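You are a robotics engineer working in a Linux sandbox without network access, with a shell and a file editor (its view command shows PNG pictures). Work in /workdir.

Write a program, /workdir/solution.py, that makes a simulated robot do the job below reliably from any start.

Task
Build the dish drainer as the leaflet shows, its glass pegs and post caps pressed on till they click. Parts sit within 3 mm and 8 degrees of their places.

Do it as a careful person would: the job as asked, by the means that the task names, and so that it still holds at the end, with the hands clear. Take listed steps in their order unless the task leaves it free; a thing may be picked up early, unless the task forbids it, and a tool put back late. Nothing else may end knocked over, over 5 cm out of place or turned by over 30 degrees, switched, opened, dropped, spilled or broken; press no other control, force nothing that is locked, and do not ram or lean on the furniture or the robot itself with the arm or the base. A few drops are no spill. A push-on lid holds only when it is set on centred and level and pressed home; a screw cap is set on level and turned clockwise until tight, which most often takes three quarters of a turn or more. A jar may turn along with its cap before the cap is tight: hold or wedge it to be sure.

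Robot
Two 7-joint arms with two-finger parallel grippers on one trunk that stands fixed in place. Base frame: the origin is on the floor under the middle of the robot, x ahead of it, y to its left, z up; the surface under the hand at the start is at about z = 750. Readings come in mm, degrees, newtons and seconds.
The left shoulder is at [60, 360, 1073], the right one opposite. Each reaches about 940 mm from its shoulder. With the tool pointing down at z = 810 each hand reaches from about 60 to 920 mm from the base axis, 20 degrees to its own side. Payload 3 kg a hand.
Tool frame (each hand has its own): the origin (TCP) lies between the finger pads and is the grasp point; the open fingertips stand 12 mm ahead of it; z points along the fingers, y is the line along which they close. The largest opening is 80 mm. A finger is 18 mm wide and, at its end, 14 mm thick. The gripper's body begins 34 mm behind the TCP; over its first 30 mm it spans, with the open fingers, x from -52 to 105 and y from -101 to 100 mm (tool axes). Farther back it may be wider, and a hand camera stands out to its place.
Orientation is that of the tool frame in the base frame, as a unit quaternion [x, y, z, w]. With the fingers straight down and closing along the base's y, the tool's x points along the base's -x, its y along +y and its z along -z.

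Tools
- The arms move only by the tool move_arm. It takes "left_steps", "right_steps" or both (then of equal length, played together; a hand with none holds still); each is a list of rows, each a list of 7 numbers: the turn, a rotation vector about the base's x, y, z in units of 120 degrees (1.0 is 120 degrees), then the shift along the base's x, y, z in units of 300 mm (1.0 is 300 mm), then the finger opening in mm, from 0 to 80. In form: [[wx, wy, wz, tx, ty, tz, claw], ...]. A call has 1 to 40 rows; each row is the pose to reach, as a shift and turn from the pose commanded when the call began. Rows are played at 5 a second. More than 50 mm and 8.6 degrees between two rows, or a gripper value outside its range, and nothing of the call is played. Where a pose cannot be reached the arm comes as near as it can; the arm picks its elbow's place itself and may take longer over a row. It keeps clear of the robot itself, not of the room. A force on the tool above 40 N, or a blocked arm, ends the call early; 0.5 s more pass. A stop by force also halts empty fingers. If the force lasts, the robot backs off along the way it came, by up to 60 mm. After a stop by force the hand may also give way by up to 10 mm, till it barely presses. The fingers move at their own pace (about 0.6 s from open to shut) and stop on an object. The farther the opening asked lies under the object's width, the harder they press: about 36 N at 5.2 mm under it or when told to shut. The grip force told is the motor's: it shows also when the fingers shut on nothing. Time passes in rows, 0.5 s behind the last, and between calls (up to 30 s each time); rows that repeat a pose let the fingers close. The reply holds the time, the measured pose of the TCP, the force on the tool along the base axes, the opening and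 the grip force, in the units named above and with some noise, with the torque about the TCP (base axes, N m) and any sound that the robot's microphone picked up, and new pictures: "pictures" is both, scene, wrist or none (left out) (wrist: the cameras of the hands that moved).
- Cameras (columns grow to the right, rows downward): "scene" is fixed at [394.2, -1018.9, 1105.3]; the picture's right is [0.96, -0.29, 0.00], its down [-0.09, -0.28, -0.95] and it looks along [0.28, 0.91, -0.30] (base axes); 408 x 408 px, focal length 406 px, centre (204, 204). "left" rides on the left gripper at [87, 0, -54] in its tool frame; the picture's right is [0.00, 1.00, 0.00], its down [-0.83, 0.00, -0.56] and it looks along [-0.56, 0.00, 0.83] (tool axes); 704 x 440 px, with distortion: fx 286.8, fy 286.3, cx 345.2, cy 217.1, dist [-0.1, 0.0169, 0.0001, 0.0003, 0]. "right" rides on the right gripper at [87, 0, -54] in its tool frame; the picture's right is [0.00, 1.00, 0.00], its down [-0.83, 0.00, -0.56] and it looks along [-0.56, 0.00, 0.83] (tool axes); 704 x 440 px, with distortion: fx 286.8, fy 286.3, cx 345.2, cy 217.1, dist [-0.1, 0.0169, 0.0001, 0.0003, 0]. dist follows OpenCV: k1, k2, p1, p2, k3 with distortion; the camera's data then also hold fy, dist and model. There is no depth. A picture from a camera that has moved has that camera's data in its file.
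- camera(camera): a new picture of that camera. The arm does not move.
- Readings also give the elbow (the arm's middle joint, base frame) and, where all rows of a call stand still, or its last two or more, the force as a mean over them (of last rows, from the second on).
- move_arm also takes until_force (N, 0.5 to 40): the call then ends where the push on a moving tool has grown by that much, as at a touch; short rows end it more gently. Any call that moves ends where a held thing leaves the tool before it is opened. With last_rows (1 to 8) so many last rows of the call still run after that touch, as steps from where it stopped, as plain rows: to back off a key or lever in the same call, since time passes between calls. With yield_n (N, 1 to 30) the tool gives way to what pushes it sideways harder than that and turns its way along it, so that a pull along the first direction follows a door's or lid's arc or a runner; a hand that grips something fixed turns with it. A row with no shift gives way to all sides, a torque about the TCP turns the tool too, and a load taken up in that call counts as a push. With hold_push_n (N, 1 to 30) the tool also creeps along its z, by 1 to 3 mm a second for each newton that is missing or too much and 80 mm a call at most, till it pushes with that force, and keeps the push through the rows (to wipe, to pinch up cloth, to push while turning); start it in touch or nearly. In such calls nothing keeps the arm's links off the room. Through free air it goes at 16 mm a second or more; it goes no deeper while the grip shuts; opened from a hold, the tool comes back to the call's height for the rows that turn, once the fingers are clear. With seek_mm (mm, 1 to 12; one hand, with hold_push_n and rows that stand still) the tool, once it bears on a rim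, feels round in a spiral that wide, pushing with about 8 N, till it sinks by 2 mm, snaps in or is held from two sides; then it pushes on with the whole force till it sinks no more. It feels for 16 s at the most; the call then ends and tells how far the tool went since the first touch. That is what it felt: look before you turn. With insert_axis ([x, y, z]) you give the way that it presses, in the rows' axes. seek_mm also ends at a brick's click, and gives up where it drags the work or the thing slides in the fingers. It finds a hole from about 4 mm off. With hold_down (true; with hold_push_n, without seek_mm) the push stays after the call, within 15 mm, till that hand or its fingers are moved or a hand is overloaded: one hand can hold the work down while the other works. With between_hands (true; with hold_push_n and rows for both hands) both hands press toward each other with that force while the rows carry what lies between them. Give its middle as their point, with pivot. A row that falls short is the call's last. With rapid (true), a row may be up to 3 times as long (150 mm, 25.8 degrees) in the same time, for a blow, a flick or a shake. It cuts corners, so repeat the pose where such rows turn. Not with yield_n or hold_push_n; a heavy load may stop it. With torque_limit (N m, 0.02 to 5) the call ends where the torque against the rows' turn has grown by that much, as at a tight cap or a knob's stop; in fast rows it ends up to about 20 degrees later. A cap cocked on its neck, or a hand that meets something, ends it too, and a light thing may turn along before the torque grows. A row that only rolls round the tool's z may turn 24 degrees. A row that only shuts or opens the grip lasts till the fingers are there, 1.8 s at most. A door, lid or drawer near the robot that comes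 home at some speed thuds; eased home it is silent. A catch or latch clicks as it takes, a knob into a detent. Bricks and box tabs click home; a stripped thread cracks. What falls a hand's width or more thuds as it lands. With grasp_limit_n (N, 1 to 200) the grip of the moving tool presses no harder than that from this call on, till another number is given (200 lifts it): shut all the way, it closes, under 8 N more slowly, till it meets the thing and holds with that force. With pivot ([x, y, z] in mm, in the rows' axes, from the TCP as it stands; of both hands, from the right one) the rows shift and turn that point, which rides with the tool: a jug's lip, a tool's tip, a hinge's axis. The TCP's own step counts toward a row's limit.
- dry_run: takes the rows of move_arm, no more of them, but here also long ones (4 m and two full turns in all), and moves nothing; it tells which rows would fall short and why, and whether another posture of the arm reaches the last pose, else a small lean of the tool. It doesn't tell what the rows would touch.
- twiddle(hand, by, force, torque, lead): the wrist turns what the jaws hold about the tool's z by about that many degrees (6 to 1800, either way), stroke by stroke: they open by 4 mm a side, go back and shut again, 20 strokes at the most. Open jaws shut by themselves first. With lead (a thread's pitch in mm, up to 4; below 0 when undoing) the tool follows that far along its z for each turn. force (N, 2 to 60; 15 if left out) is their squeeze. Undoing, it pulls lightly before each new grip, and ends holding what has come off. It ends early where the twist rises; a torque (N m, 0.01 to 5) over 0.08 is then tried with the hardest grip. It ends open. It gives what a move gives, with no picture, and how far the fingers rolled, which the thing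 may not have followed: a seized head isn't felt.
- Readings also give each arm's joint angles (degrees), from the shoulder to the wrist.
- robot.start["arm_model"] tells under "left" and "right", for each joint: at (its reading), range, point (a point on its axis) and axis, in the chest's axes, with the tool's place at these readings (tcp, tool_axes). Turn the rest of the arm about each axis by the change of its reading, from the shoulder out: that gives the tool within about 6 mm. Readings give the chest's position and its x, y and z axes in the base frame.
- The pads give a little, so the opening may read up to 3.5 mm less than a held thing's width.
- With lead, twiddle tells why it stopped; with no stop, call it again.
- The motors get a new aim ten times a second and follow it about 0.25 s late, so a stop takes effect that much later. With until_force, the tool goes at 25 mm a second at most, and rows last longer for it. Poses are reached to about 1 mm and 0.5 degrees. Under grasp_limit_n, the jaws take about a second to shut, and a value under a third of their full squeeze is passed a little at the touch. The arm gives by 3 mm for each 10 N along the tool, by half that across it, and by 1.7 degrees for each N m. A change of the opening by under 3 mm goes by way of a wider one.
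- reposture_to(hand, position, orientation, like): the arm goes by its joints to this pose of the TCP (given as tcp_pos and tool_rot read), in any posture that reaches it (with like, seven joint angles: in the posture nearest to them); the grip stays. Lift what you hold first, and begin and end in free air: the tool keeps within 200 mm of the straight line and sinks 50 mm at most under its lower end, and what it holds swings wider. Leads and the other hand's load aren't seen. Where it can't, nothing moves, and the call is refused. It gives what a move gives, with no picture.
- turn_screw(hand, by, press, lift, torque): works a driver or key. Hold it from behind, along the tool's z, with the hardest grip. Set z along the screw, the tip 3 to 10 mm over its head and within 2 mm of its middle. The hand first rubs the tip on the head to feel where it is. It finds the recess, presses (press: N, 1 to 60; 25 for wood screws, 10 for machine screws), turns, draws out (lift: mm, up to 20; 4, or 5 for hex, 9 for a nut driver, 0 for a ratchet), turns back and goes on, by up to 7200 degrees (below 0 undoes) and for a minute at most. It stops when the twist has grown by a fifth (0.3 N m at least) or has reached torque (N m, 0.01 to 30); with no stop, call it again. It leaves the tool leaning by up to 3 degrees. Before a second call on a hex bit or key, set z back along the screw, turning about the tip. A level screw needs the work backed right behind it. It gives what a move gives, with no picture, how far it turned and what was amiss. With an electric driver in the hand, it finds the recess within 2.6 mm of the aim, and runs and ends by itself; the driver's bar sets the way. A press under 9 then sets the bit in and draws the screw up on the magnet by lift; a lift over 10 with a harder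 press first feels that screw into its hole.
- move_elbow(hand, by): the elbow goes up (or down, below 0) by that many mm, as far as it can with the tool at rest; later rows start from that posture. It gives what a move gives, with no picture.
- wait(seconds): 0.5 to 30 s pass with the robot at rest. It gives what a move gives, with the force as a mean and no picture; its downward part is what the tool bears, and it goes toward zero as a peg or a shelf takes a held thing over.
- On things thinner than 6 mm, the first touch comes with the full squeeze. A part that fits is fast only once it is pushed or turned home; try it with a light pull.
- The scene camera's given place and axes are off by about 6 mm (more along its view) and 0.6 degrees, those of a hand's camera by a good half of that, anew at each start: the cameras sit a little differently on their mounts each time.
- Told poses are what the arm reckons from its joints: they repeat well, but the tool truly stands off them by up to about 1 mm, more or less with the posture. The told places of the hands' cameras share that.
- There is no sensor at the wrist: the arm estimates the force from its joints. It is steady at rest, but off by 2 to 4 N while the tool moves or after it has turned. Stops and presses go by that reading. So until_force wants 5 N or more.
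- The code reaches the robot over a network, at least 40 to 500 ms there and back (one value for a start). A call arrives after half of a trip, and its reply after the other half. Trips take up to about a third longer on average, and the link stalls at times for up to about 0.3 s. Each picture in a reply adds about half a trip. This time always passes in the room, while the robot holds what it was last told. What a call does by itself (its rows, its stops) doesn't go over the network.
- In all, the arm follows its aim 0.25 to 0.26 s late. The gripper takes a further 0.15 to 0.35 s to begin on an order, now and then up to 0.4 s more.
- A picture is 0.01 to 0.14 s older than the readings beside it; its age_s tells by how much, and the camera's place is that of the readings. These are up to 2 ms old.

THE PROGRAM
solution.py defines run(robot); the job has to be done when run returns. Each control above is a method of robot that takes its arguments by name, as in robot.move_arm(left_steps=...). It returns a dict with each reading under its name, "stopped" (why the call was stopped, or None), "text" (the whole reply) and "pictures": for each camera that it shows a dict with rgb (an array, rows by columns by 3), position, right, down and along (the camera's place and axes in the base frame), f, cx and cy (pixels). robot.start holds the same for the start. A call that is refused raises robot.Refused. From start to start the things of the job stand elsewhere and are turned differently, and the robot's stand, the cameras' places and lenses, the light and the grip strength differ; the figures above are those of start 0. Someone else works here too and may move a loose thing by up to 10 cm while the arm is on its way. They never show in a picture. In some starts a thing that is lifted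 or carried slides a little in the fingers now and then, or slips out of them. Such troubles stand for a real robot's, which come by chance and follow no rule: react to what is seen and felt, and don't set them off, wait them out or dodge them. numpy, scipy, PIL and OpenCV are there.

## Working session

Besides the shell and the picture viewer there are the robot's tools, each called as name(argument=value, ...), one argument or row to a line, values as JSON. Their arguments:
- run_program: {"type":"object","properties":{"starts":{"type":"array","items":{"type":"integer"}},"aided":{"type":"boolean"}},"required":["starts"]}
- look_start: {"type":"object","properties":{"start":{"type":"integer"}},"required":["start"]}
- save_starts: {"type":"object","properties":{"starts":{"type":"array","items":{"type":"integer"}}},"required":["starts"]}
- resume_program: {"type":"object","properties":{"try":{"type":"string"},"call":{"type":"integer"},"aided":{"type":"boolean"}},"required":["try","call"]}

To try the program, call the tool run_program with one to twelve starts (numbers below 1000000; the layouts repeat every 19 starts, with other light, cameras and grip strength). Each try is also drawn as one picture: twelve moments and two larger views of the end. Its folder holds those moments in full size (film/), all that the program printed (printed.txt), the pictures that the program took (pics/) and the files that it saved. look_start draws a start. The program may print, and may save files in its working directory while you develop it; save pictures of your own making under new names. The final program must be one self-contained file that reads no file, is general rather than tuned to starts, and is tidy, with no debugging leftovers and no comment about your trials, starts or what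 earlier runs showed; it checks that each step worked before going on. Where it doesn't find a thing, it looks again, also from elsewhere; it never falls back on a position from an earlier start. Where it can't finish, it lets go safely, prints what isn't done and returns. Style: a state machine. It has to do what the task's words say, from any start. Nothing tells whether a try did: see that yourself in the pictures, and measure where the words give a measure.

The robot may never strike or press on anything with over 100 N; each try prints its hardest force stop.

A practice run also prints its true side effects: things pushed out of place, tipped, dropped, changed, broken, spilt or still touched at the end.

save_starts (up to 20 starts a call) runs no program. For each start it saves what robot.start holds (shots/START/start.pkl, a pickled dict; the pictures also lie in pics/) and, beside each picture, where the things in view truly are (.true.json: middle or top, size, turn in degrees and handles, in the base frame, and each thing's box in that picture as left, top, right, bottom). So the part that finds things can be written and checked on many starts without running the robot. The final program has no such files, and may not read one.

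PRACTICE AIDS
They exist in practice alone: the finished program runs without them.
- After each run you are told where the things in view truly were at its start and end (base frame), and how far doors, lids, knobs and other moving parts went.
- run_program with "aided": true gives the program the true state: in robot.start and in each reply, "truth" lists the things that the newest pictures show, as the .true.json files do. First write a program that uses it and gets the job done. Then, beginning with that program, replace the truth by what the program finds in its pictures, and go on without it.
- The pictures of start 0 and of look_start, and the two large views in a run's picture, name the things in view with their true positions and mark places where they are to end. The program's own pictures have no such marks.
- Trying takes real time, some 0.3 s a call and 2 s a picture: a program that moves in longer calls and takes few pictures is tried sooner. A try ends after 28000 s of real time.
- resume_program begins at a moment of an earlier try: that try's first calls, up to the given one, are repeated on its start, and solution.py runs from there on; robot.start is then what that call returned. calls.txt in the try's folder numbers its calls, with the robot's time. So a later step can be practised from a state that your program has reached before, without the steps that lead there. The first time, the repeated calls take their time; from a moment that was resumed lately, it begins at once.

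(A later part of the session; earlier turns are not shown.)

run_program(
  starts=[142,143,144,145,146,147,148,149,150,151],
)

```text
start 142: the program ran to its end; ended at 1483 s after 788 calls; force stops 1, the hardest at 40 N; side effects: none; picture: runs/019_start142/film.png
truly, at the start (base frame, mm): drainer base middle [577.0, 111.0, 766.0], turned 2.0 degrees; plate hoop middle [501.0, 334.0, 795.0], turned 5.0 degrees; plate hoop middle [546.0, 338.0, 795.0], turned 5.0 degrees; plate hoop middle [591.0, 342.0, 795.0], turned 5.0 degrees; plate hoop middle [635.0, 347.0, 795.0], turned 5.0 degrees; plate hoop middle [680.0, 351.0, 795.0], turned 5.0 degrees; cutlery cup middle [773.0, 399.0, 802.0], turned -126.0 degrees; corner post middle [489.0, 439.0, 817.0], turned 95.0 degrees; corner post middle [541.0, 444.0, 817.0], turned 95.0 degrees; corner post middle [593.0, 449.0, 817.0], turned 95.0 degrees; corner post middle [644.0, 454.0, 817.0], turned 95.0 degrees; long rail middle [591.0, -97.0, 772.0], turned 0.0 degrees; short rail middle [545.0, -221.0, 772.0], turned -90.0 degrees; long rail middle [624.0, -166.0, 772.0], turned 0.0 degrees; short rail middle [495.0, -348.0, 756.0], turned -74.0 degrees; glass peg middle [696.0, 459.0, 798.0], turned 95.0 degrees
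truly, at the end (base frame, mm): drainer base middle [577.0, 111.0, 766.0], turned 2.0 degrees; plate hoop middle [482.0, 106.0, 797.0], turned -178.0 degrees; plate hoop middle [516.0, 108.0, 797.0], turned -177.0 degrees; plate hoop middle [614.0, 112.0, 797.0], turned -178.0 degrees; plate hoop middle [548.0, 109.0, 797.0], turned -178.0 degrees; plate hoop middle [582.0, 111.0, 797.0], turned 3.0 degrees; cutlery cup middle [664.0, 140.0, 804.0], turned 163.0 degrees; corner post middle [447.0, 29.0, 819.0], turned 18.0 degrees; corner post middle [442.0, 181.0, 820.0], turned -56.0 degrees; corner post middle [705.0, 191.0, 820.0], turned -150.0 degrees; corner post middle [711.0, 40.0, 819.0], turned 167.0 degrees; long rail middle [573.0, 186.0, 851.0], turned 2.0 degrees; short rail middle [709.0, 116.0, 863.0], turned -177.0 degrees; long rail middle [580.0, 34.0, 851.0], turned 3.0 degrees; short rail middle [445.0, 105.0, 863.0], turned 2.0 degrees; glass peg middle [650.0, 73.0, 800.0], turned -103.0 degrees
rss 624 cpu 202 pics 176 fitted 20 setbacks 6

start 143: the program ran to its end; ended at 1461 s after 679 calls; force stops 0; side effects: none; picture: runs/019_start143/film.png
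truly, at the start (base frame, mm): drainer base middle [643.0, -80.0, 766.0], turned 177.0 degrees; plate hoop middle [478.0, 209.0, 795.0], turned -2.0 degrees; plate hoop middle [523.0, 207.0, 795.0], turned -2.0 degrees; plate hoop middle [568.0, 205.0, 795.0], turned -2.0 degrees; plate hoop middle [613.0, 203.0, 795.0], turned -2.0 degrees; plate hoop middle [658.0, 201.0, 795.0], turned -2.0 degrees; cutlery cup middle [668.0, 73.0, 794.0], turned 15.0 degrees; corner post middle [480.0, 315.0, 817.0], turned 88.0 degrees; corner post middle [532.0, 313.0, 817.0], turned 88.0 degrees; corner post middle [584.0, 311.0, 817.0], turned 88.0 degrees; corner post middle [636.0, 308.0, 817.0], turned 88.0 degrees; long rail middle [561.0, -230.0, 761.0], turned -3.0 degrees; short rail middle [542.0, -370.0, 772.0], turned -93.0 degrees; long rail middle [605.0, -315.0, 772.0], turned -3.0 degrees; short rail middle [622.0, -415.0, 770.0], turned 89.0 degrees; glass peg middle [688.0, 306.0, 798.0], turned 88.0 degrees
truly, at the end (base frame, mm): drainer base middle [643.0, -80.0, 766.0], turned 177.0 degrees; plate hoop middle [737.0, -86.0, 797.0], turned -3.0 degrees; plate hoop middle [704.0, -84.0, 797.0], turned -3.0 degrees; plate hoop middle [671.0, -81.0, 797.0], turned -3.0 degrees; plate hoop middle [638.0, -79.0, 797.0], turned -4.0 degrees; plate hoop middle [604.0, -78.0, 797.0], turned 177.0 degrees; cutlery cup middle [554.0, -101.0, 804.0], turned -73.0 degrees; corner post middle [506.0, -148.0, 820.0], turned 41.0 degrees; corner post middle [770.0, -164.0, 819.0], turned -18.0 degrees; corner post middle [516.0, 4.0, 819.0], turned 51.0 degrees; corner post middle [780.0, -12.0, 819.0], turned -156.0 degrees; long rail middle [637.0, -156.0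, 851.0], turned -3.0 degrees; short rail middle [776.0, -88.0, 863.0], turned -4.0 degrees; long rail middle [648.0, -4.0, 851.0], turned -3.0 degrees; short rail middle [511.0, -73.0, 863.0], turned 176.0 degrees; glass peg middle [540.0, -34.0, 800.0], turned 117.0 degrees
rss 625 cpu 163 pics 168 fitted 20 setbacks 6

start 144: the program ran to its end; ended at 1713 s after 865 calls; force stops 0; side effects: drainer cap2 on the floor; picture: runs/019_start144/film.png
truly, at the start (base frame, mm): drainer base middle [683.0, 147.0, 766.0], turned -89.0 degrees; plate hoop middle [535.0, 388.0, 795.0], turned 1.0 degrees; plate hoop middle [580.0, 388.0, 795.0], turned 1.0 degrees; plate hoop middle [625.0, 389.0, 795.0], turned 1.0 degrees; plate hoop middle [670.0, 389.0, 795.0], turned 1.0 degrees; plate hoop middle [715.0, 390.0, 795.0], turned 1.0 degrees; cutlery cup middle [869.0, 360.0, 794.0], turned 19.0 degrees; corner post middle [532.0, 494.0, 817.0], turned 91.0 degrees; corner post middle [584.0, 494.0, 817.0], turned 91.0 degrees; corner post middle [636.0, 495.0, 817.0], turned 91.0 degrees; corner post middle [688.0, 496.0, 817.0], turned 91.0 degrees; long rail middle [655.0, -61.0, 772.0], turned 0.0 degrees; short rail middle [559.0, -313.0, 756.0], turned -76.0 degrees; long rail middle [655.0, -113.0, 772.0], turned 0.0 degrees; short rail middle [561.0, -178.0, 772.0], turned 110.0 degrees; glass peg middle [740.0, 496.0, 798.0], turned 91.0 degrees
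truly, at the end (base frame, mm): drainer base middle [683.0, 147.0, 766.0], turned -89.0 degrees; plate hoop middle [681.0, 240.0, 797.0], turned -88.0 degrees; plate hoop middle [681.0, 208.0, 797.0], turned -89.0 degrees; plate hoop middle [682.0, 175.0, 797.0], turned -88.0 degrees; plate hoop middle [683.0, 142.0, 797.0], turned -88.0 degrees; plate hoop middle [684.0, 108.0, 797.0], turned -89.0 degrees; cutlery cup middle [712.0, 59.0, 804.0], turned -34.0 degrees; corner post middle [762.0, 17.0, 819.0], turned 137.0 degrees; corner post middle [755.0, 281.0, 819.0], turned 136.0 degrees; corner post middle [611.0, 12.0, 820.0], turned 129.0 degrees; corner post middle [604.0, 277.0, 820.0], turned -81.0 degrees; long rail middle [607.0, 145.0, 851.0], turned 92.0 degrees; short rail middle [687.0, 15.0, 863.0], turned -88.0 degrees; long rail middle [759.0, 149.0, 851.0], turned -88.0 degrees; short rail middle [679.0, 279.0, 863.0], turned -89.0 degrees; glass peg middle [646.0, 40.0, 800.0], turned -152.0 degrees
rss 625 cpu 296 pics 211 fitted 18 setbacks 9

start 145: the program ran to its end; ended at 919 s after 529 calls; force stops 0; side effects: none; picture: runs/019_start145/film.png
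truly, at the start (base frame, mm): drainer base middle [630.0, 147.0, 766.0], turned -90.0 degrees; plate hoop middle [487.0, 413.0, 795.0], turned -6.0 degrees; plate hoop middle [532.0, 408.0, 795.0], turned -6.0 degrees; plate hoop middle [577.0, 403.0, 795.0], turned -6.0 degrees; plate hoop middle [621.0, 398.0, 795.0], turned -6.0 degrees; plate hoop middle [666.0, 393.0, 795.0], turned -6.0 degrees; cutlery cup middle [600.0, 629.0, 776.0], turned -18.0 degrees; corner post middle [497.0, 519.0, 817.0], turned 84.0 degrees; corner post middle [549.0, 513.0, 817.0], turned 84.0 degrees; corner post middle [600.0, 507.0, 817.0], turned 84.0 degrees; corner post middle [652.0, 501.0, 817.0], turned 84.0 degrees; long rail middle [605.0, -61.0, 772.0], turned 0.0 degrees; short rail middle [479.0, -245.0, 764.0], turned 28.0 degrees; long rail middle [628.0, -113.0, 772.0], turned -4.0 degrees; short rail middle [599.0, -308.0, 761.0], turned -159.0 degrees; glass peg middle [704.0, 496.0, 798.0], turned 84.0 degrees
truly, at the end (base frame, mm): drainer base middle [629.0, 147.0, 766.0], turned -90.0 degrees; plate hoop middle [630.0, 241.0, 797.0], turned -90.0 degrees; plate hoop middle [629.0, 209.0, 797.0], turned -90.0 degrees; plate hoop middle [630.0, 175.0, 797.0], turned -90.0 degrees; plate hoop middle [629.0, 142.0, 797.0], turned -90.0 degrees; plate hoop middle [629.0, 109.0, 797.0], turned -90.0 degrees; cutlery cup middle [655.0, 60.0, 804.0], turned 78.0 degrees; corner post middle [685.0, 33.0, 771.0], turned 153.0 degrees; corner post middle [549.0, 513.0, 817.0], turned 84.0 degrees; corner post middle [555.0, 280.0, 819.0], turned 146.0 degrees; corner post middle [652.0, 501.0, 817.0], turned 84.0 degrees; long rail middle [815.0, -137.0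, 756.0], turned -105.0 degrees; short rail middle [479.0, -245.0, 764.0], turned 28.0 degrees; long rail middle [628.0, -113.0, 772.0], turned -4.0 degrees; short rail middle [599.0, -308.0, 761.0], turned -159.0 degrees; glass peg middle [589.0, 76.0, 800.0], turned 1.0 degrees
rss 625 cpu 131 pics 91 fitted 9 setbacks 30

start 146: the program ran to its end; ended at 1874 s after 868 calls; force stops 0; side effects: none; picture: runs/019_start146/film.png
truly, at the start (base frame, mm): drainer base middle [649.0, -4.0, 766.0], turned -91.0 degrees; plate hoop middle [506.0, 231.0, 795.0], turned 5.0 degrees; plate hoop middle [551.0, 235.0, 795.0], turned 5.0 degrees; plate hoop middle [596.0, 238.0, 795.0], turned 5.0 degrees; plate hoop middle [641.0, 242.0, 795.0], turned 5.0 degrees; plate hoop middle [686.0, 246.0, 795.0], turned 5.0 degrees; cutlery cup middle [477.0, 88.0, 794.0], turned 27.0 degrees; corner post middle [496.0, 337.0, 817.0], turned 95.0 degrees; corner post middle [548.0, 341.0, 817.0], turned 95.0 degrees; corner post middle [600.0, 345.0, 817.0], turned 95.0 degrees; corner post middle [651.0, 349.0, 817.0], turned 95.0 degrees; long rail middle [553.0, -198.0, 772.0], turned -3.0 degrees; short rail middle [526.0, -317.0, 772.0], turned -93.0 degrees; long rail middle [590.0, -262.0, 772.0], turned -3.0 degrees; short rail middle [493.0, -421.0, 761.0], turned 62.0 degrees; glass peg middle [703.0, 353.0, 798.0], turned 95.0 degrees
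truly, at the end (base frame, mm): drainer base middle [648.0, -4.0, 766.0], turned -91.0 degrees; plate hoop middle [648.0, -42.0, 797.0], turned 88.0 degrees; plate hoop middle [647.0, -9.0, 797.0], turned -91.0 degrees; plate hoop middle [648.0, 24.0, 797.0], turned 89.0 degrees; plate hoop middle [651.0, 57.0, 797.0], turned -91.0 degrees; plate hoop middle [651.0, 90.0, 797.0], turned -91.0 degrees; cutlery cup middle [672.0, -93.0, 804.0], turned 42.0 degrees; corner post middle [569.0, -134.0, 819.0], turned 89.0 degrees; corner post middle [575.0, 130.0, 819.0], turned 0.0 degrees; corner post middle [727.0, 126.0, 820.0], turned 150.0 degrees; corner post middle [721.0, -138.0, 819.0], turned 179.0 degrees; long rail middle [724.0, -6.0, 851.0], turned -92.0 degrees; short rail middle [651.0, 127.0, 863.0], turned -92.0 degrees; long rail middle [572.0, -2.0, 851.0], turned 89.0 degrees; short rail middle [645.0, -136.0, 863.0], turned 88.0 degrees; glass peg middle [606.0, -109.0, 800.0], turned -77.0 degrees
rss 620 cpu 290 pics 201 fitted 20 setbacks 7

start 147: the program ran to its end; ended at 2240 s after 924 calls; force stops 0; side effects: drainer cap0 on the floor; picture: runs/019_start147/film.png
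truly, at the start (base frame, mm): drainer base middle [636.0, 5.0, 766.0], turned 90.0 degrees; plate hoop middle [535.0, 238.0, 795.0], turned 0.0 degrees; plate hoop middle [580.0, 238.0, 795.0], turned 0.0 degrees; plate hoop middle [625.0, 238.0, 795.0], turned 0.0 degrees; plate hoop middle [670.0, 238.0, 795.0], turned 0.0 degrees; plate hoop middle [715.0, 238.0, 795.0], turned 0.0 degrees; cutlery cup middle [570.0, 474.0, 794.0], turned -31.0 degrees; corner post middle [533.0, 344.0, 817.0], turned 90.0 degrees; corner post middle [585.0, 344.0, 817.0], turned 90.0 degrees; corner post middle [637.0, 344.0, 817.0], turned 90.0 degrees; corner post middle [689.0, 344.0, 817.0], turned 90.0 degrees; long rail middle [636.0, -200.0, 772.0], turned -2.0 degrees; short rail middle [615.0, -304.0, 772.0], turned -82.0 degrees; long rail middle [634.0, -252.0, 772.0], turned -2.0 degrees; short rail middle [577.0, -458.0, 760.0], turned 22.0 degrees; glass peg middle [741.0, 343.0, 798.0], turned 90.0 degrees
truly, at the end (base frame, mm): drainer base middle [636.0, 5.0, 766.0], turned 90.0 degrees; plate hoop middle [635.0, -89.0, 797.0], turned 90.0 degrees; plate hoop middle [636.0, 11.0, 797.0], turned 90.0 degrees; plate hoop middle [636.0, 43.0, 797.0], turned -90.0 degrees; plate hoop middle [636.0, -22.0, 797.0], turned 90.0 degrees; plate hoop middle [637.0, -56.0, 797.0], turned 90.0 degrees; cutlery cup middle [611.0, 94.0, 804.0], turned 109.0 degrees; corner post middle [711.0, -127.0, 819.0], turned 176.0 degrees; corner post middle [714.0, 137.0, 819.0], turned -153.0 degrees; corner post middle [561.0, 138.0, 819.0], turned 30.0 degrees; corner post middle [560.0, -126.0, 819.0], turned 13.0 degrees; long rail middle [560.0, 6.0, 851.0], turned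 90.0 degrees; short rail middle [635.0, -127.0, 863.0], turned -90.0 degrees; long rail middle [713.0, 4.0, 851.0], turned -90.0 degrees; short rail middle [637.0, 138.0, 863.0], turned 90.0 degrees; glass peg middle [677.0, 111.0, 800.0], turned -86.0 degrees
rss 628 cpu 738 pics 208 fitted 16 setbacks 30

start 148: the program ran to its end; ended at 1881 s after 892 calls; force stops 1, the hardest at 45 N; side effects: none; picture: runs/019_start148/film.png
truly, at the start (base frame, mm): drainer base middle [676.0, -11.0, 766.0], turned -94.0 degrees; plate hoop middle [537.0, 256.0, 795.0], turned -5.0 degrees; plate hoop middle [582.0, 252.0, 795.0], turned -5.0 degrees; plate hoop middle [627.0, 249.0, 795.0], turned -5.0 degrees; plate hoop middle [672.0, 245.0, 795.0], turned -5.0 degrees; plate hoop middle [716.0, 242.0, 795.0], turned -5.0 degrees; cutlery cup middle [787.0, 269.0, 802.0], turned 90.0 degrees; corner post middle [544.0, 362.0, 817.0], turned 85.0 degrees; corner post middle [595.0, 358.0, 817.0], turned 85.0 degrees; corner post middle [647.0, 353.0, 817.0], turned 85.0 degrees; corner post middle [699.0, 349.0, 817.0], turned 85.0 degrees; long rail middle [586.0, -232.0, 772.0], turned 7.0 degrees; short rail middle [665.0, -389.0, 770.0], turned 66.0 degrees; long rail middle [640.0, -288.0, 772.0], turned 0.0 degrees; short rail middle [526.0, -475.0, 766.0], turned -3.0 degrees; glass peg middle [751.0, 345.0, 798.0], turned 85.0 degrees
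truly, at the end (base frame, mm): drainer base middle [675.0, -11.0, 766.0], turned -94.0 degrees; plate hoop middle [682.0, 83.0, 797.0], turned 86.0 degrees; plate hoop middle [679.0, 50.0, 797.0], turned 86.0 degrees; plate hoop middle [676.0, 17.0, 797.0], turned 86.0 degrees; plate hoop middle [675.0, -15.0, 797.0], turned -94.0 degrees; plate hoop middle [673.0, -49.0, 797.0], turned -94.0 degrees; cutlery cup middle [695.0, -101.0, 804.0], turned -55.0 degrees; corner post middle [760.0, 115.0, 819.0], turned 9.0 degrees; corner post middle [610.0, 127.0, 819.0], turned -45.0 degrees; corner post middle [589.0, -137.0, 819.0], turned 56.0 degrees; corner post middle [741.0, -148.0, 819.0], turned -169.0 degrees; long rail middle [751.0, -16.0, 851.0], turned 85.0 degrees; short rail middle [664.0, -143.0, 863.0], turned 86.0 degrees; long rail middle [599.0, -5.0, 851.0], turned 85.0 degrees; short rail middle [685.0, 122.0, 863.0], turned 86.0 degrees; glass peg middle [628.0, -114.0, 800.0], turned -3.0 degrees
rss 625 cpu 416 pics 209 fitted 19 setbacks 15

start 149: the program ran to its end; ended at 1675 s after 684 calls; force stops 0; side effects: none; picture: runs/019_start149/film.png
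truly, at the start (base frame, mm): drainer base middle [698.0, 87.0, 766.0], turned -168.0 degrees; plate hoop middle [527.0, 297.0, 795.0], turned 0.0 degrees; plate hoop middle [572.0, 297.0, 795.0], turned 0.0 degrees; plate hoop middle [617.0, 297.0, 795.0], turned 0.0 degrees; plate hoop middle [662.0, 297.0, 795.0], turned 0.0 degrees; plate hoop middle [707.0, 297.0, 795.0], turned 0.0 degrees; cutlery cup middle [796.0, 287.0, 802.0], turned -143.0 degrees; corner post middle [525.0, 403.0, 817.0], turned 90.0 degrees; corner post middle [577.0, 403.0, 817.0], turned 90.0 degrees; corner post middle [629.0, 403.0, 817.0], turned 90.0 degrees; corner post middle [681.0, 403.0, 817.0], turned 90.0 degrees; long rail middle [655.0, -161.0, 772.0], turned 0.0 degrees; short rail middle [498.0, -277.0, 764.0], turned -177.0 degrees; long rail middle [723.0, -212.0, 772.0], turned 174.0 degrees; short rail middle [563.0, -383.0, 762.0], turned -2.0 degrees; glass peg middle [733.0, 403.0, 798.0], turned 90.0 degrees
truly, at the end (base frame, mm): drainer base middle [698.0, 87.0, 766.0], turned -168.0 degrees; plate hoop middle [661.0, 78.0, 797.0], turned -168.0 degrees; plate hoop middle [693.0, 85.0, 797.0], turned -168.0 degrees; plate hoop middle [725.0, 92.0, 797.0], turned -168.0 degrees; plate hoop middle [757.0, 100.0, 797.0], turned -168.0 degrees; plate hoop middle [790.0, 107.0, 797.0], turned -168.0 degrees; cutlery cup middle [617.0, 43.0, 804.0], turned -58.0 degrees; corner post middle [553.0, 134.0, 819.0], turned 57.0 degrees; corner post middle [811.0, 189.0, 819.0], turned 132.0 degrees; corner post middle [584.0, -15.0, 819.0], turned -15.0 degrees; corner post middle [843.0, 41.0, 819.0], turned -48.0 degrees; long rail middle [681.0, 162.0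, 851.0], turned -168.0 degrees; short rail middle [827.0, 115.0, 863.0], turned -168.0 degrees; long rail middle [714.0, 13.0, 851.0], turned -168.0 degrees; short rail middle [568.0, 59.0, 863.0], turned 12.0 degrees; glass peg middle [619.0, 111.0, 800.0], turned 57.0 degrees
rss 628 cpu 225 pics 156 fitted 20 setbacks 5

start 150: the program ran to its end; ended at 2185 s after 864 calls; force stops 1, the hardest at 40 N; side effects: none; picture: runs/019_start150/film.png
truly, at the start (base frame, mm): drainer base middle [534.0, -6.0, 766.0], turned 1.0 degrees; plate hoop middle [385.0, 256.0, 795.0], turned 1.0 degrees; plate hoop middle [430.0, 257.0, 795.0], turned 1.0 degrees; plate hoop middle [475.0, 258.0, 795.0], turned 1.0 degrees; plate hoop middle [520.0, 259.0, 795.0], turned 1.0 degrees; plate hoop middle [565.0, 260.0, 795.0], turned 1.0 degrees; cutlery cup middle [671.0, 170.0, 794.0], turned 87.0 degrees; corner post middle [381.0, 362.0, 817.0], turned 91.0 degrees; corner post middle [433.0, 363.0, 817.0], turned 91.0 degrees; corner post middle [485.0, 364.0, 817.0], turned 91.0 degrees; corner post middle [537.0, 365.0, 817.0], turned 91.0 degrees; long rail middle [524.0, -170.0, 756.0], turned -178.0 degrees; short rail middle [435.0, -434.0, 756.0], turned -99.0 degrees; long rail middle [555.0, -261.0, 772.0], turned 0.0 degrees; short rail middle [390.0, -331.0, 772.0], turned 102.0 degrees; glass peg middle [589.0, 367.0, 798.0], turned 91.0 degrees
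truly, at the end (base frame, mm): drainer base middle [534.0, -6.0, 766.0], turned 1.0 degrees; plate hoop middle [572.0, -5.0, 797.0], turned -179.0 degrees; plate hoop middle [440.0, -8.0, 797.0], turned -180.0 degrees; plate hoop middle [473.0, -7.0, 797.0], turned -179.0 degrees; plate hoop middle [506.0, -7.0, 797.0], turned -179.0 degrees; plate hoop middle [539.0, -6.0, 797.0], turned -179.0 degrees; cutlery cup middle [622.0, 21.0, 804.0], turned 150.0 degrees; corner post middle [667.0, -81.0, 819.0], turned 54.0 degrees; corner post middle [400.0, 68.0, 819.0], turned 16.0 degrees; corner post middle [665.0, 71.0, 819.0], turned 15.0 degrees; corner post middle [402.0, -84.0, 819.0], turned -96.0 degrees; long rail middle [597.0, -145.0, 756.0], turned -178.0 degrees; short rail middle [435.0, -434.0, 756.0], turned -99.0 degrees; long rail middle [555.0, -261.0, 772.0], turned 0.0 degrees; short rail middle [390.0, -331.0, 772.0], turned 102.0 degrees; glass peg middle [606.0, -45.0, 800.0], turned -119.0 degrees
rss 624 cpu 674 pics 288 fitted 12 setbacks 30

start 151: the program ran to its end; ended at 1655 s after 793 calls; force stops 0; side effects: none; picture: runs/019_start151/film.png
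truly, at the start (base frame, mm): drainer base middle [627.0, 143.0, 766.0], turned -90.0 degrees; plate hoop middle [479.0, 382.0, 795.0], turned -1.0 degrees; plate hoop middle [524.0, 382.0, 795.0], turned -1.0 degrees; plate hoop middle [569.0, 381.0, 795.0], turned -1.0 degrees; plate hoop middle [614.0, 381.0, 795.0], turned -1.0 degrees; plate hoop middle [659.0, 380.0, 795.0], turned -1.0 degrees; cutlery cup middle [471.0, 141.0, 794.0], turned 143.0 degrees; corner post middle [478.0, 488.0, 817.0], turned 89.0 degrees; corner post middle [530.0, 488.0, 817.0], turned 89.0 degrees; corner post middle [582.0, 487.0, 817.0], turned 89.0 degrees; corner post middle [634.0, 487.0, 817.0], turned 89.0 degrees; long rail middle [598.0, -57.0, 772.0], turned -4.0 degrees; short rail middle [531.0, -163.0, 772.0], turned -94.0 degrees; long rail middle [595.0, -109.0, 772.0], turned -4.0 degrees; short rail middle [590.0, -313.0, 764.0], turned -170.0 degrees; glass peg middle [686.0, 486.0, 798.0], turned 89.0 degrees
truly, at the end (base frame, mm): drainer base middle [627.0, 143.0, 766.0], turned -90.0 degrees; plate hoop middle [627.0, 172.0, 797.0], turned -90.0 degrees; plate hoop middle [626.0, 237.0, 797.0], turned -90.0 degrees; plate hoop middle [627.0, 138.0, 797.0], turned -90.0 degrees; plate hoop middle [627.0, 205.0, 797.0], turned -90.0 degrees; plate hoop middle [627.0, 105.0, 797.0], turned -90.0 degrees; cutlery cup middle [652.0, 55.0, 804.0], turned 41.0 degrees; corner post middle [702.0, 275.0, 819.0], turned 133.0 degrees; corner post middle [550.0, 275.0, 819.0], turned -61.0 degrees; corner post middle [703.0, 12.0, 819.0], turned -165.0 degrees; corner post middle [551.0, 11.0, 819.0], turned 135.0 degrees; long rail middle [551.0, 143.0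, 851.0], turned 90.0 degrees; short rail middle [626.0, 275.0, 863.0], turned 90.0 degrees; long rail middle [703.0, 143.0, 851.0], turned -90.0 degrees; short rail middle [627.0, 11.0, 863.0], turned 90.0 degrees; glass peg middle [586.0, 71.0, 800.0], turned 0.0 degrees
rss 627 cpu 313 pics 194 fitted 19 setbacks 11
```

```bash
cd /workdir; ls; wc -l src/*.py; cat dev/hook.py; cat dev/lg.py
```

```text
__pycache__
build.py
dev
mk.sh
pics
runs
shots
solution.py
src
start0
view
    97 src/a_geometry.py
   169 src/b_shapes.py
   246 src/c_models.py
   480 src/d_vision.py
   508 src/e_scene.py
   207 src/f_arm.py
   462 src/g_plan.py
   501 src/h_job.py
  2670 total


# ---- development only
import pickle,time,traceback,os
np.set_printoptions(precision=1,suppress=True,linewidth=250)
import resource
_SF=open('shots.pkl','wb');_SH=[];_LOG=open('log.txt','w');_J=[]
def _f(x):
    if isinstance(x,(list,tuple)):return '('+' '.join(map(_f,x))+')'
    if isinstance(x,np.ndarray):return '['+' '.join('%.1f'%v for v in x.ravel())+']'
    if isinstance(x,(float,np.floating)):return '%.2f'%x
    return str(x)
def _log(*a): _LOG.write(' '.join(map(_f,a))+'\n');_LOG.flush()
def _state(j):
    sc=j.scene;p=j.plan
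    return dict(sought=j.sought and j.sought.name,spot=j.spot,base=sc.base,trays=[a for _,a in sc.trays],leaflet=[a for _,a in sc.leaflet],loose=[(q.kind.name,q.at,q.merit,q.moves) for q in sc.loose],
      fitted=[(k.name,[s is x for x in dict(STEPS)[k]].index(True)) for k,s in sc.fitted],cams={a.side:(a.camera.mount,a.camera.wood) for a in j.arms},
      arms={a.side:(a.at,a.width,a.held_width) for a in j.arms},
      plan=p and dict(arm=p.arm.side,kind=p.part.kind.name,at=p.part.at,grasp=p.grasp,grip=p.grip,goal=p.goal,seat=p.seat,topples=p.topples,width=p.width,opening=p.opening))
_look=Arm.look
def _look2(s,*a):
    v=_look(s,*a);p=dict(s.reply['pictures'][s.side]);p['rgb']=cv2.imencode('.png',np.asarray(p['rgb']))[1]
    _SH.append(0);pickle.dump(dict(tag=_J[0].now,hand=s.side,pic=p,tool=v.tool,w=s.width,truth=s.reply.get('truth'),state=_state(_J[0])),_SF);_SF.flush();return v
Arm.look=_look2
_take=Arm._take;_N=[0]
def _take2(s,r):
    _N[0]+=1
    if r.get('heard') or (r['stopped'] and 'as much as was asked' not in r['stopped']): _log('   !',s.side,r['clock'],r.get('heard'),(r['stopped'] or '')[:130],r[s.side+'_tcp_pos'],r[s.side+'_gripper_width'])
    return _take(s,r)
Arm._take=_take2
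_TR=open('trace.txt','w');_play=Arm.play
def _play2(s,path,**o):
    try:return _play(s,path,**o)
    finally:
        r=s.reply;_TR.write(' '.join(map(_f,[r['clock'],_J[0].now,s.side[0],len(path),path[-1][:3,3],'err',(s.at-path[-1])[:3,3],turn_of(s.at[:3,:3]@path[-1][:3,:3].T),'F',np.array(s.read('force')),'w',s.width,'q',np.round(s.read('joint angles')).astype(int).tolist(),{k:v for k,v in o.items() if k!='insert_axis'} or '',
          [(k,str(v)[:90]) for k,v in r.items() if k not in s.robot.start and 'allow' not in k and 'mean' not in k and 'so far' not in k] or '']))+'\n');_TR.flush()
Arm.play=_play2
def _wrap(n):
    f=getattr(Job,n)
    def g(j):
        j.now=n;j.note='';j.scene.quality='';t=time.process_time();k=len(_SH);b=j.scene.base;r=None;L=list(j.scene.loose)
        try:
            if n=='choose' and max(a.reply['clock'] for a in j.arms)>TCAP:_log('SAID TIMECAP');return State.FINISH
            if n=='choose' and STOP and j.scene.due is STOP:return State.FINISH
            r=f(j)
            if n=='survey':pickle.dump(dict(ground=j.scene.ground,table=j.scene.table),_SF)
            return r
        finally:
            p=j.plan;x=[]
            if n=='choose' and p:x=['==',p.part.kind.name,p.arm.side,p.cost,p.part.centre,'->',p.goal[:3,3],'tilt',round(p.part.tilt),'seat' if p.seat is not None else 'TOPPLE' if p.topples else 'DOWN%d'%Part(p.part.kind,p.goal).tilt if p.width else 'DRAG','lean',round(float(lean(p.grasp))),round(float(lean(p.goal@p.grip)))]
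            if n in('survey','search','look_round'):x=[(q.kind.name[-4:],q.centre.round().astype(int).tolist(),round(q.tilt),q.merit) for q in j.scene.loose if q not in L and (n!='survey' or q.kind not in PACKED or q.merit<.5 or q.tilt>3)]+['missing',[j.scene.missing(k) for k in KINDS]]
            if b is not None and j.scene.base is not b:x+=['base',j.scene.quality,offset(b,j.scene.base)[[0,1,2,5]]]
            if x or j.note!='':_log(n,'#%d-%d'%(k,len(_SH)-1) if len(_SH)>k else '','t%d'%max(a.reply['clock'] for a in j.arms),'%.0fs'%(time.process_time()-t),j.note,*x)
    setattr(Job,n,g)
for _s in State:
    if _s is not State.DONE:_wrap(_s.name.lower())
_sb=Job.setback
import builtins
def print(*a): _log('SAID',*[str(x)[:110] for x in a])
def _sb2(j,w,s): return _sb(j,w,s)
Job.setback=_sb2
INJECT=dict(post=2,cap=1,hoop=.4,peg=.3,cup=.3,long=.4,short=.4);TCAP=3000;STOP=None
def _inject(j):
    global SEARCHES,MOST_TRANSFERS
    SEARCHES=1
    rng=np.random.default_rng(int(abs(sum(j.robot.start['left_tcp_pos'])+np.asarray(j.robot.start['pictures']['left']['rgb']).sum())))
    todo=[(k,int(n)+1) for k,s in STEPS for n in rng.permutation(len(s))[:int(rng.random()+INJECT.get(k.name.split()[0 if k in RAILS else 1],0))]]
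    _log('INJECT',[(k.name,n) for k,n in todo]);skipped=[];carry,finish,seats=Job.carry,Job.finish,Scene.open_seats
    Scene.open_seats=lambda s,k:[] if k in skipped else seats(s,k)
    def carry2(j):
        if j.plan.seat is None or (j.kind,len(j.scene.open_seats(j.kind))) not in todo:return carry(j)
        todo.remove((j.kind,len(j.scene.open_seats(j.kind))));a=j.arm;j.now='inject';path=a.path([a.at,*j.route(a,j.over_goal(j.kind.depth+HOVER))],30)
        a.play(path[:int(rng.integers(3,len(path)))]);_log('SAID INJECTED',j.kind.name,j.held[:3,3]);a.open(a.width+6);a.play([a.at]*4);raise Dropped
    def finish2(j):
        due=next((k for k in KINDS if j.scene.open_seats(k)),None)
        if due not in(HOOP,PEG,CUP) or j.plan and j.arm.held_width:return finish(j)
        _log('SAID SKIPPED',due.name);skipped.append(due);j.setbacks=j.dead_ends=j.transfers=0;return State.CHOOSE
    Job.carry,Job.finish=carry2,finish2
def run(robot):
    j=Job(robot);_J.append(j)
    if INJECT:_inject(j)
    try:j.run()
    except Exception:_log(traceback.format_exc());builtins.print(traceback.format_exc()[-300:])
    finally:
        _SF.close();builtins.print('rss',resource.getrusage(0).ru_maxrss//1024,'cpu %.0f'%time.process_time(),'pics',len(_SH),'fitted',len(j.scene.fitted),'setbacks',j.setbacks)
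import sys,re
# compact log: lg.py RUNDIR [from-pattern]
L=open(f'/workdir/runs/{sys.argv[1]}/log.txt').read().split('\n');pat=sys.argv[2] if len(sys.argv)>2 else 'INJECTED'
i=next((k for k,l in enumerate(L) if pat in l),0);o=[]
r=lambda s:re.sub(r'(-?\d+)\.\d\b',r'\1',s)
for l in L[i:i+int(sys.argv[3]) if len(sys.argv)>3 else None]:
    w=l.split()
    if not w:continue
    if w[0]=='SAID':
        if 'slipped' in l and 'INJ' in o[-1]:continue
        o.append('\n'*('INJECTED' in l)+'!'+r(' '.join(w[1:]).replace('Setback: ','').replace('corner ','').replace('INJECTED','INJ').replace('is not where it was seen','gone').replace('lies otherwise than it seemed','otherwise').replace('the fingers ','').replace(' something on the way down',''))[:60])
    elif w[0]=='choose' and '==' in l:x=l.split('== ')[1].split();o.append(r(' '.join([x[1][:4],x[2][0]+x[3].split('.')[0]]+x[4:7]+(x[7:11] if x[13]!='seat' else [])+['t'+x[12],x[13],x[15]+'/'+x[16]])))
    elif w[0] in('look_round','search'):o.append(w[0][0].upper()+w[1].split('-')[0]+r(' '+' '.join(w[4:]).split('missing')[0].strip().replace('(post','(').replace('0.','.')))
    elif w[0]=='inspect':
        v=[float(x) for x in re.search(r'\[(.*?)\]',l).group(1).split()] if '[' in l else [0]
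        if float(w[4][1:])<.7 or max(map(abs,v[:3]))>6:o.append('i'+w[1].split('-')[0]+' '+w[4][2:]+' d%.0f'%max(map(abs,v[:3])))
print(sys.argv[1],'; '.join(o))
```

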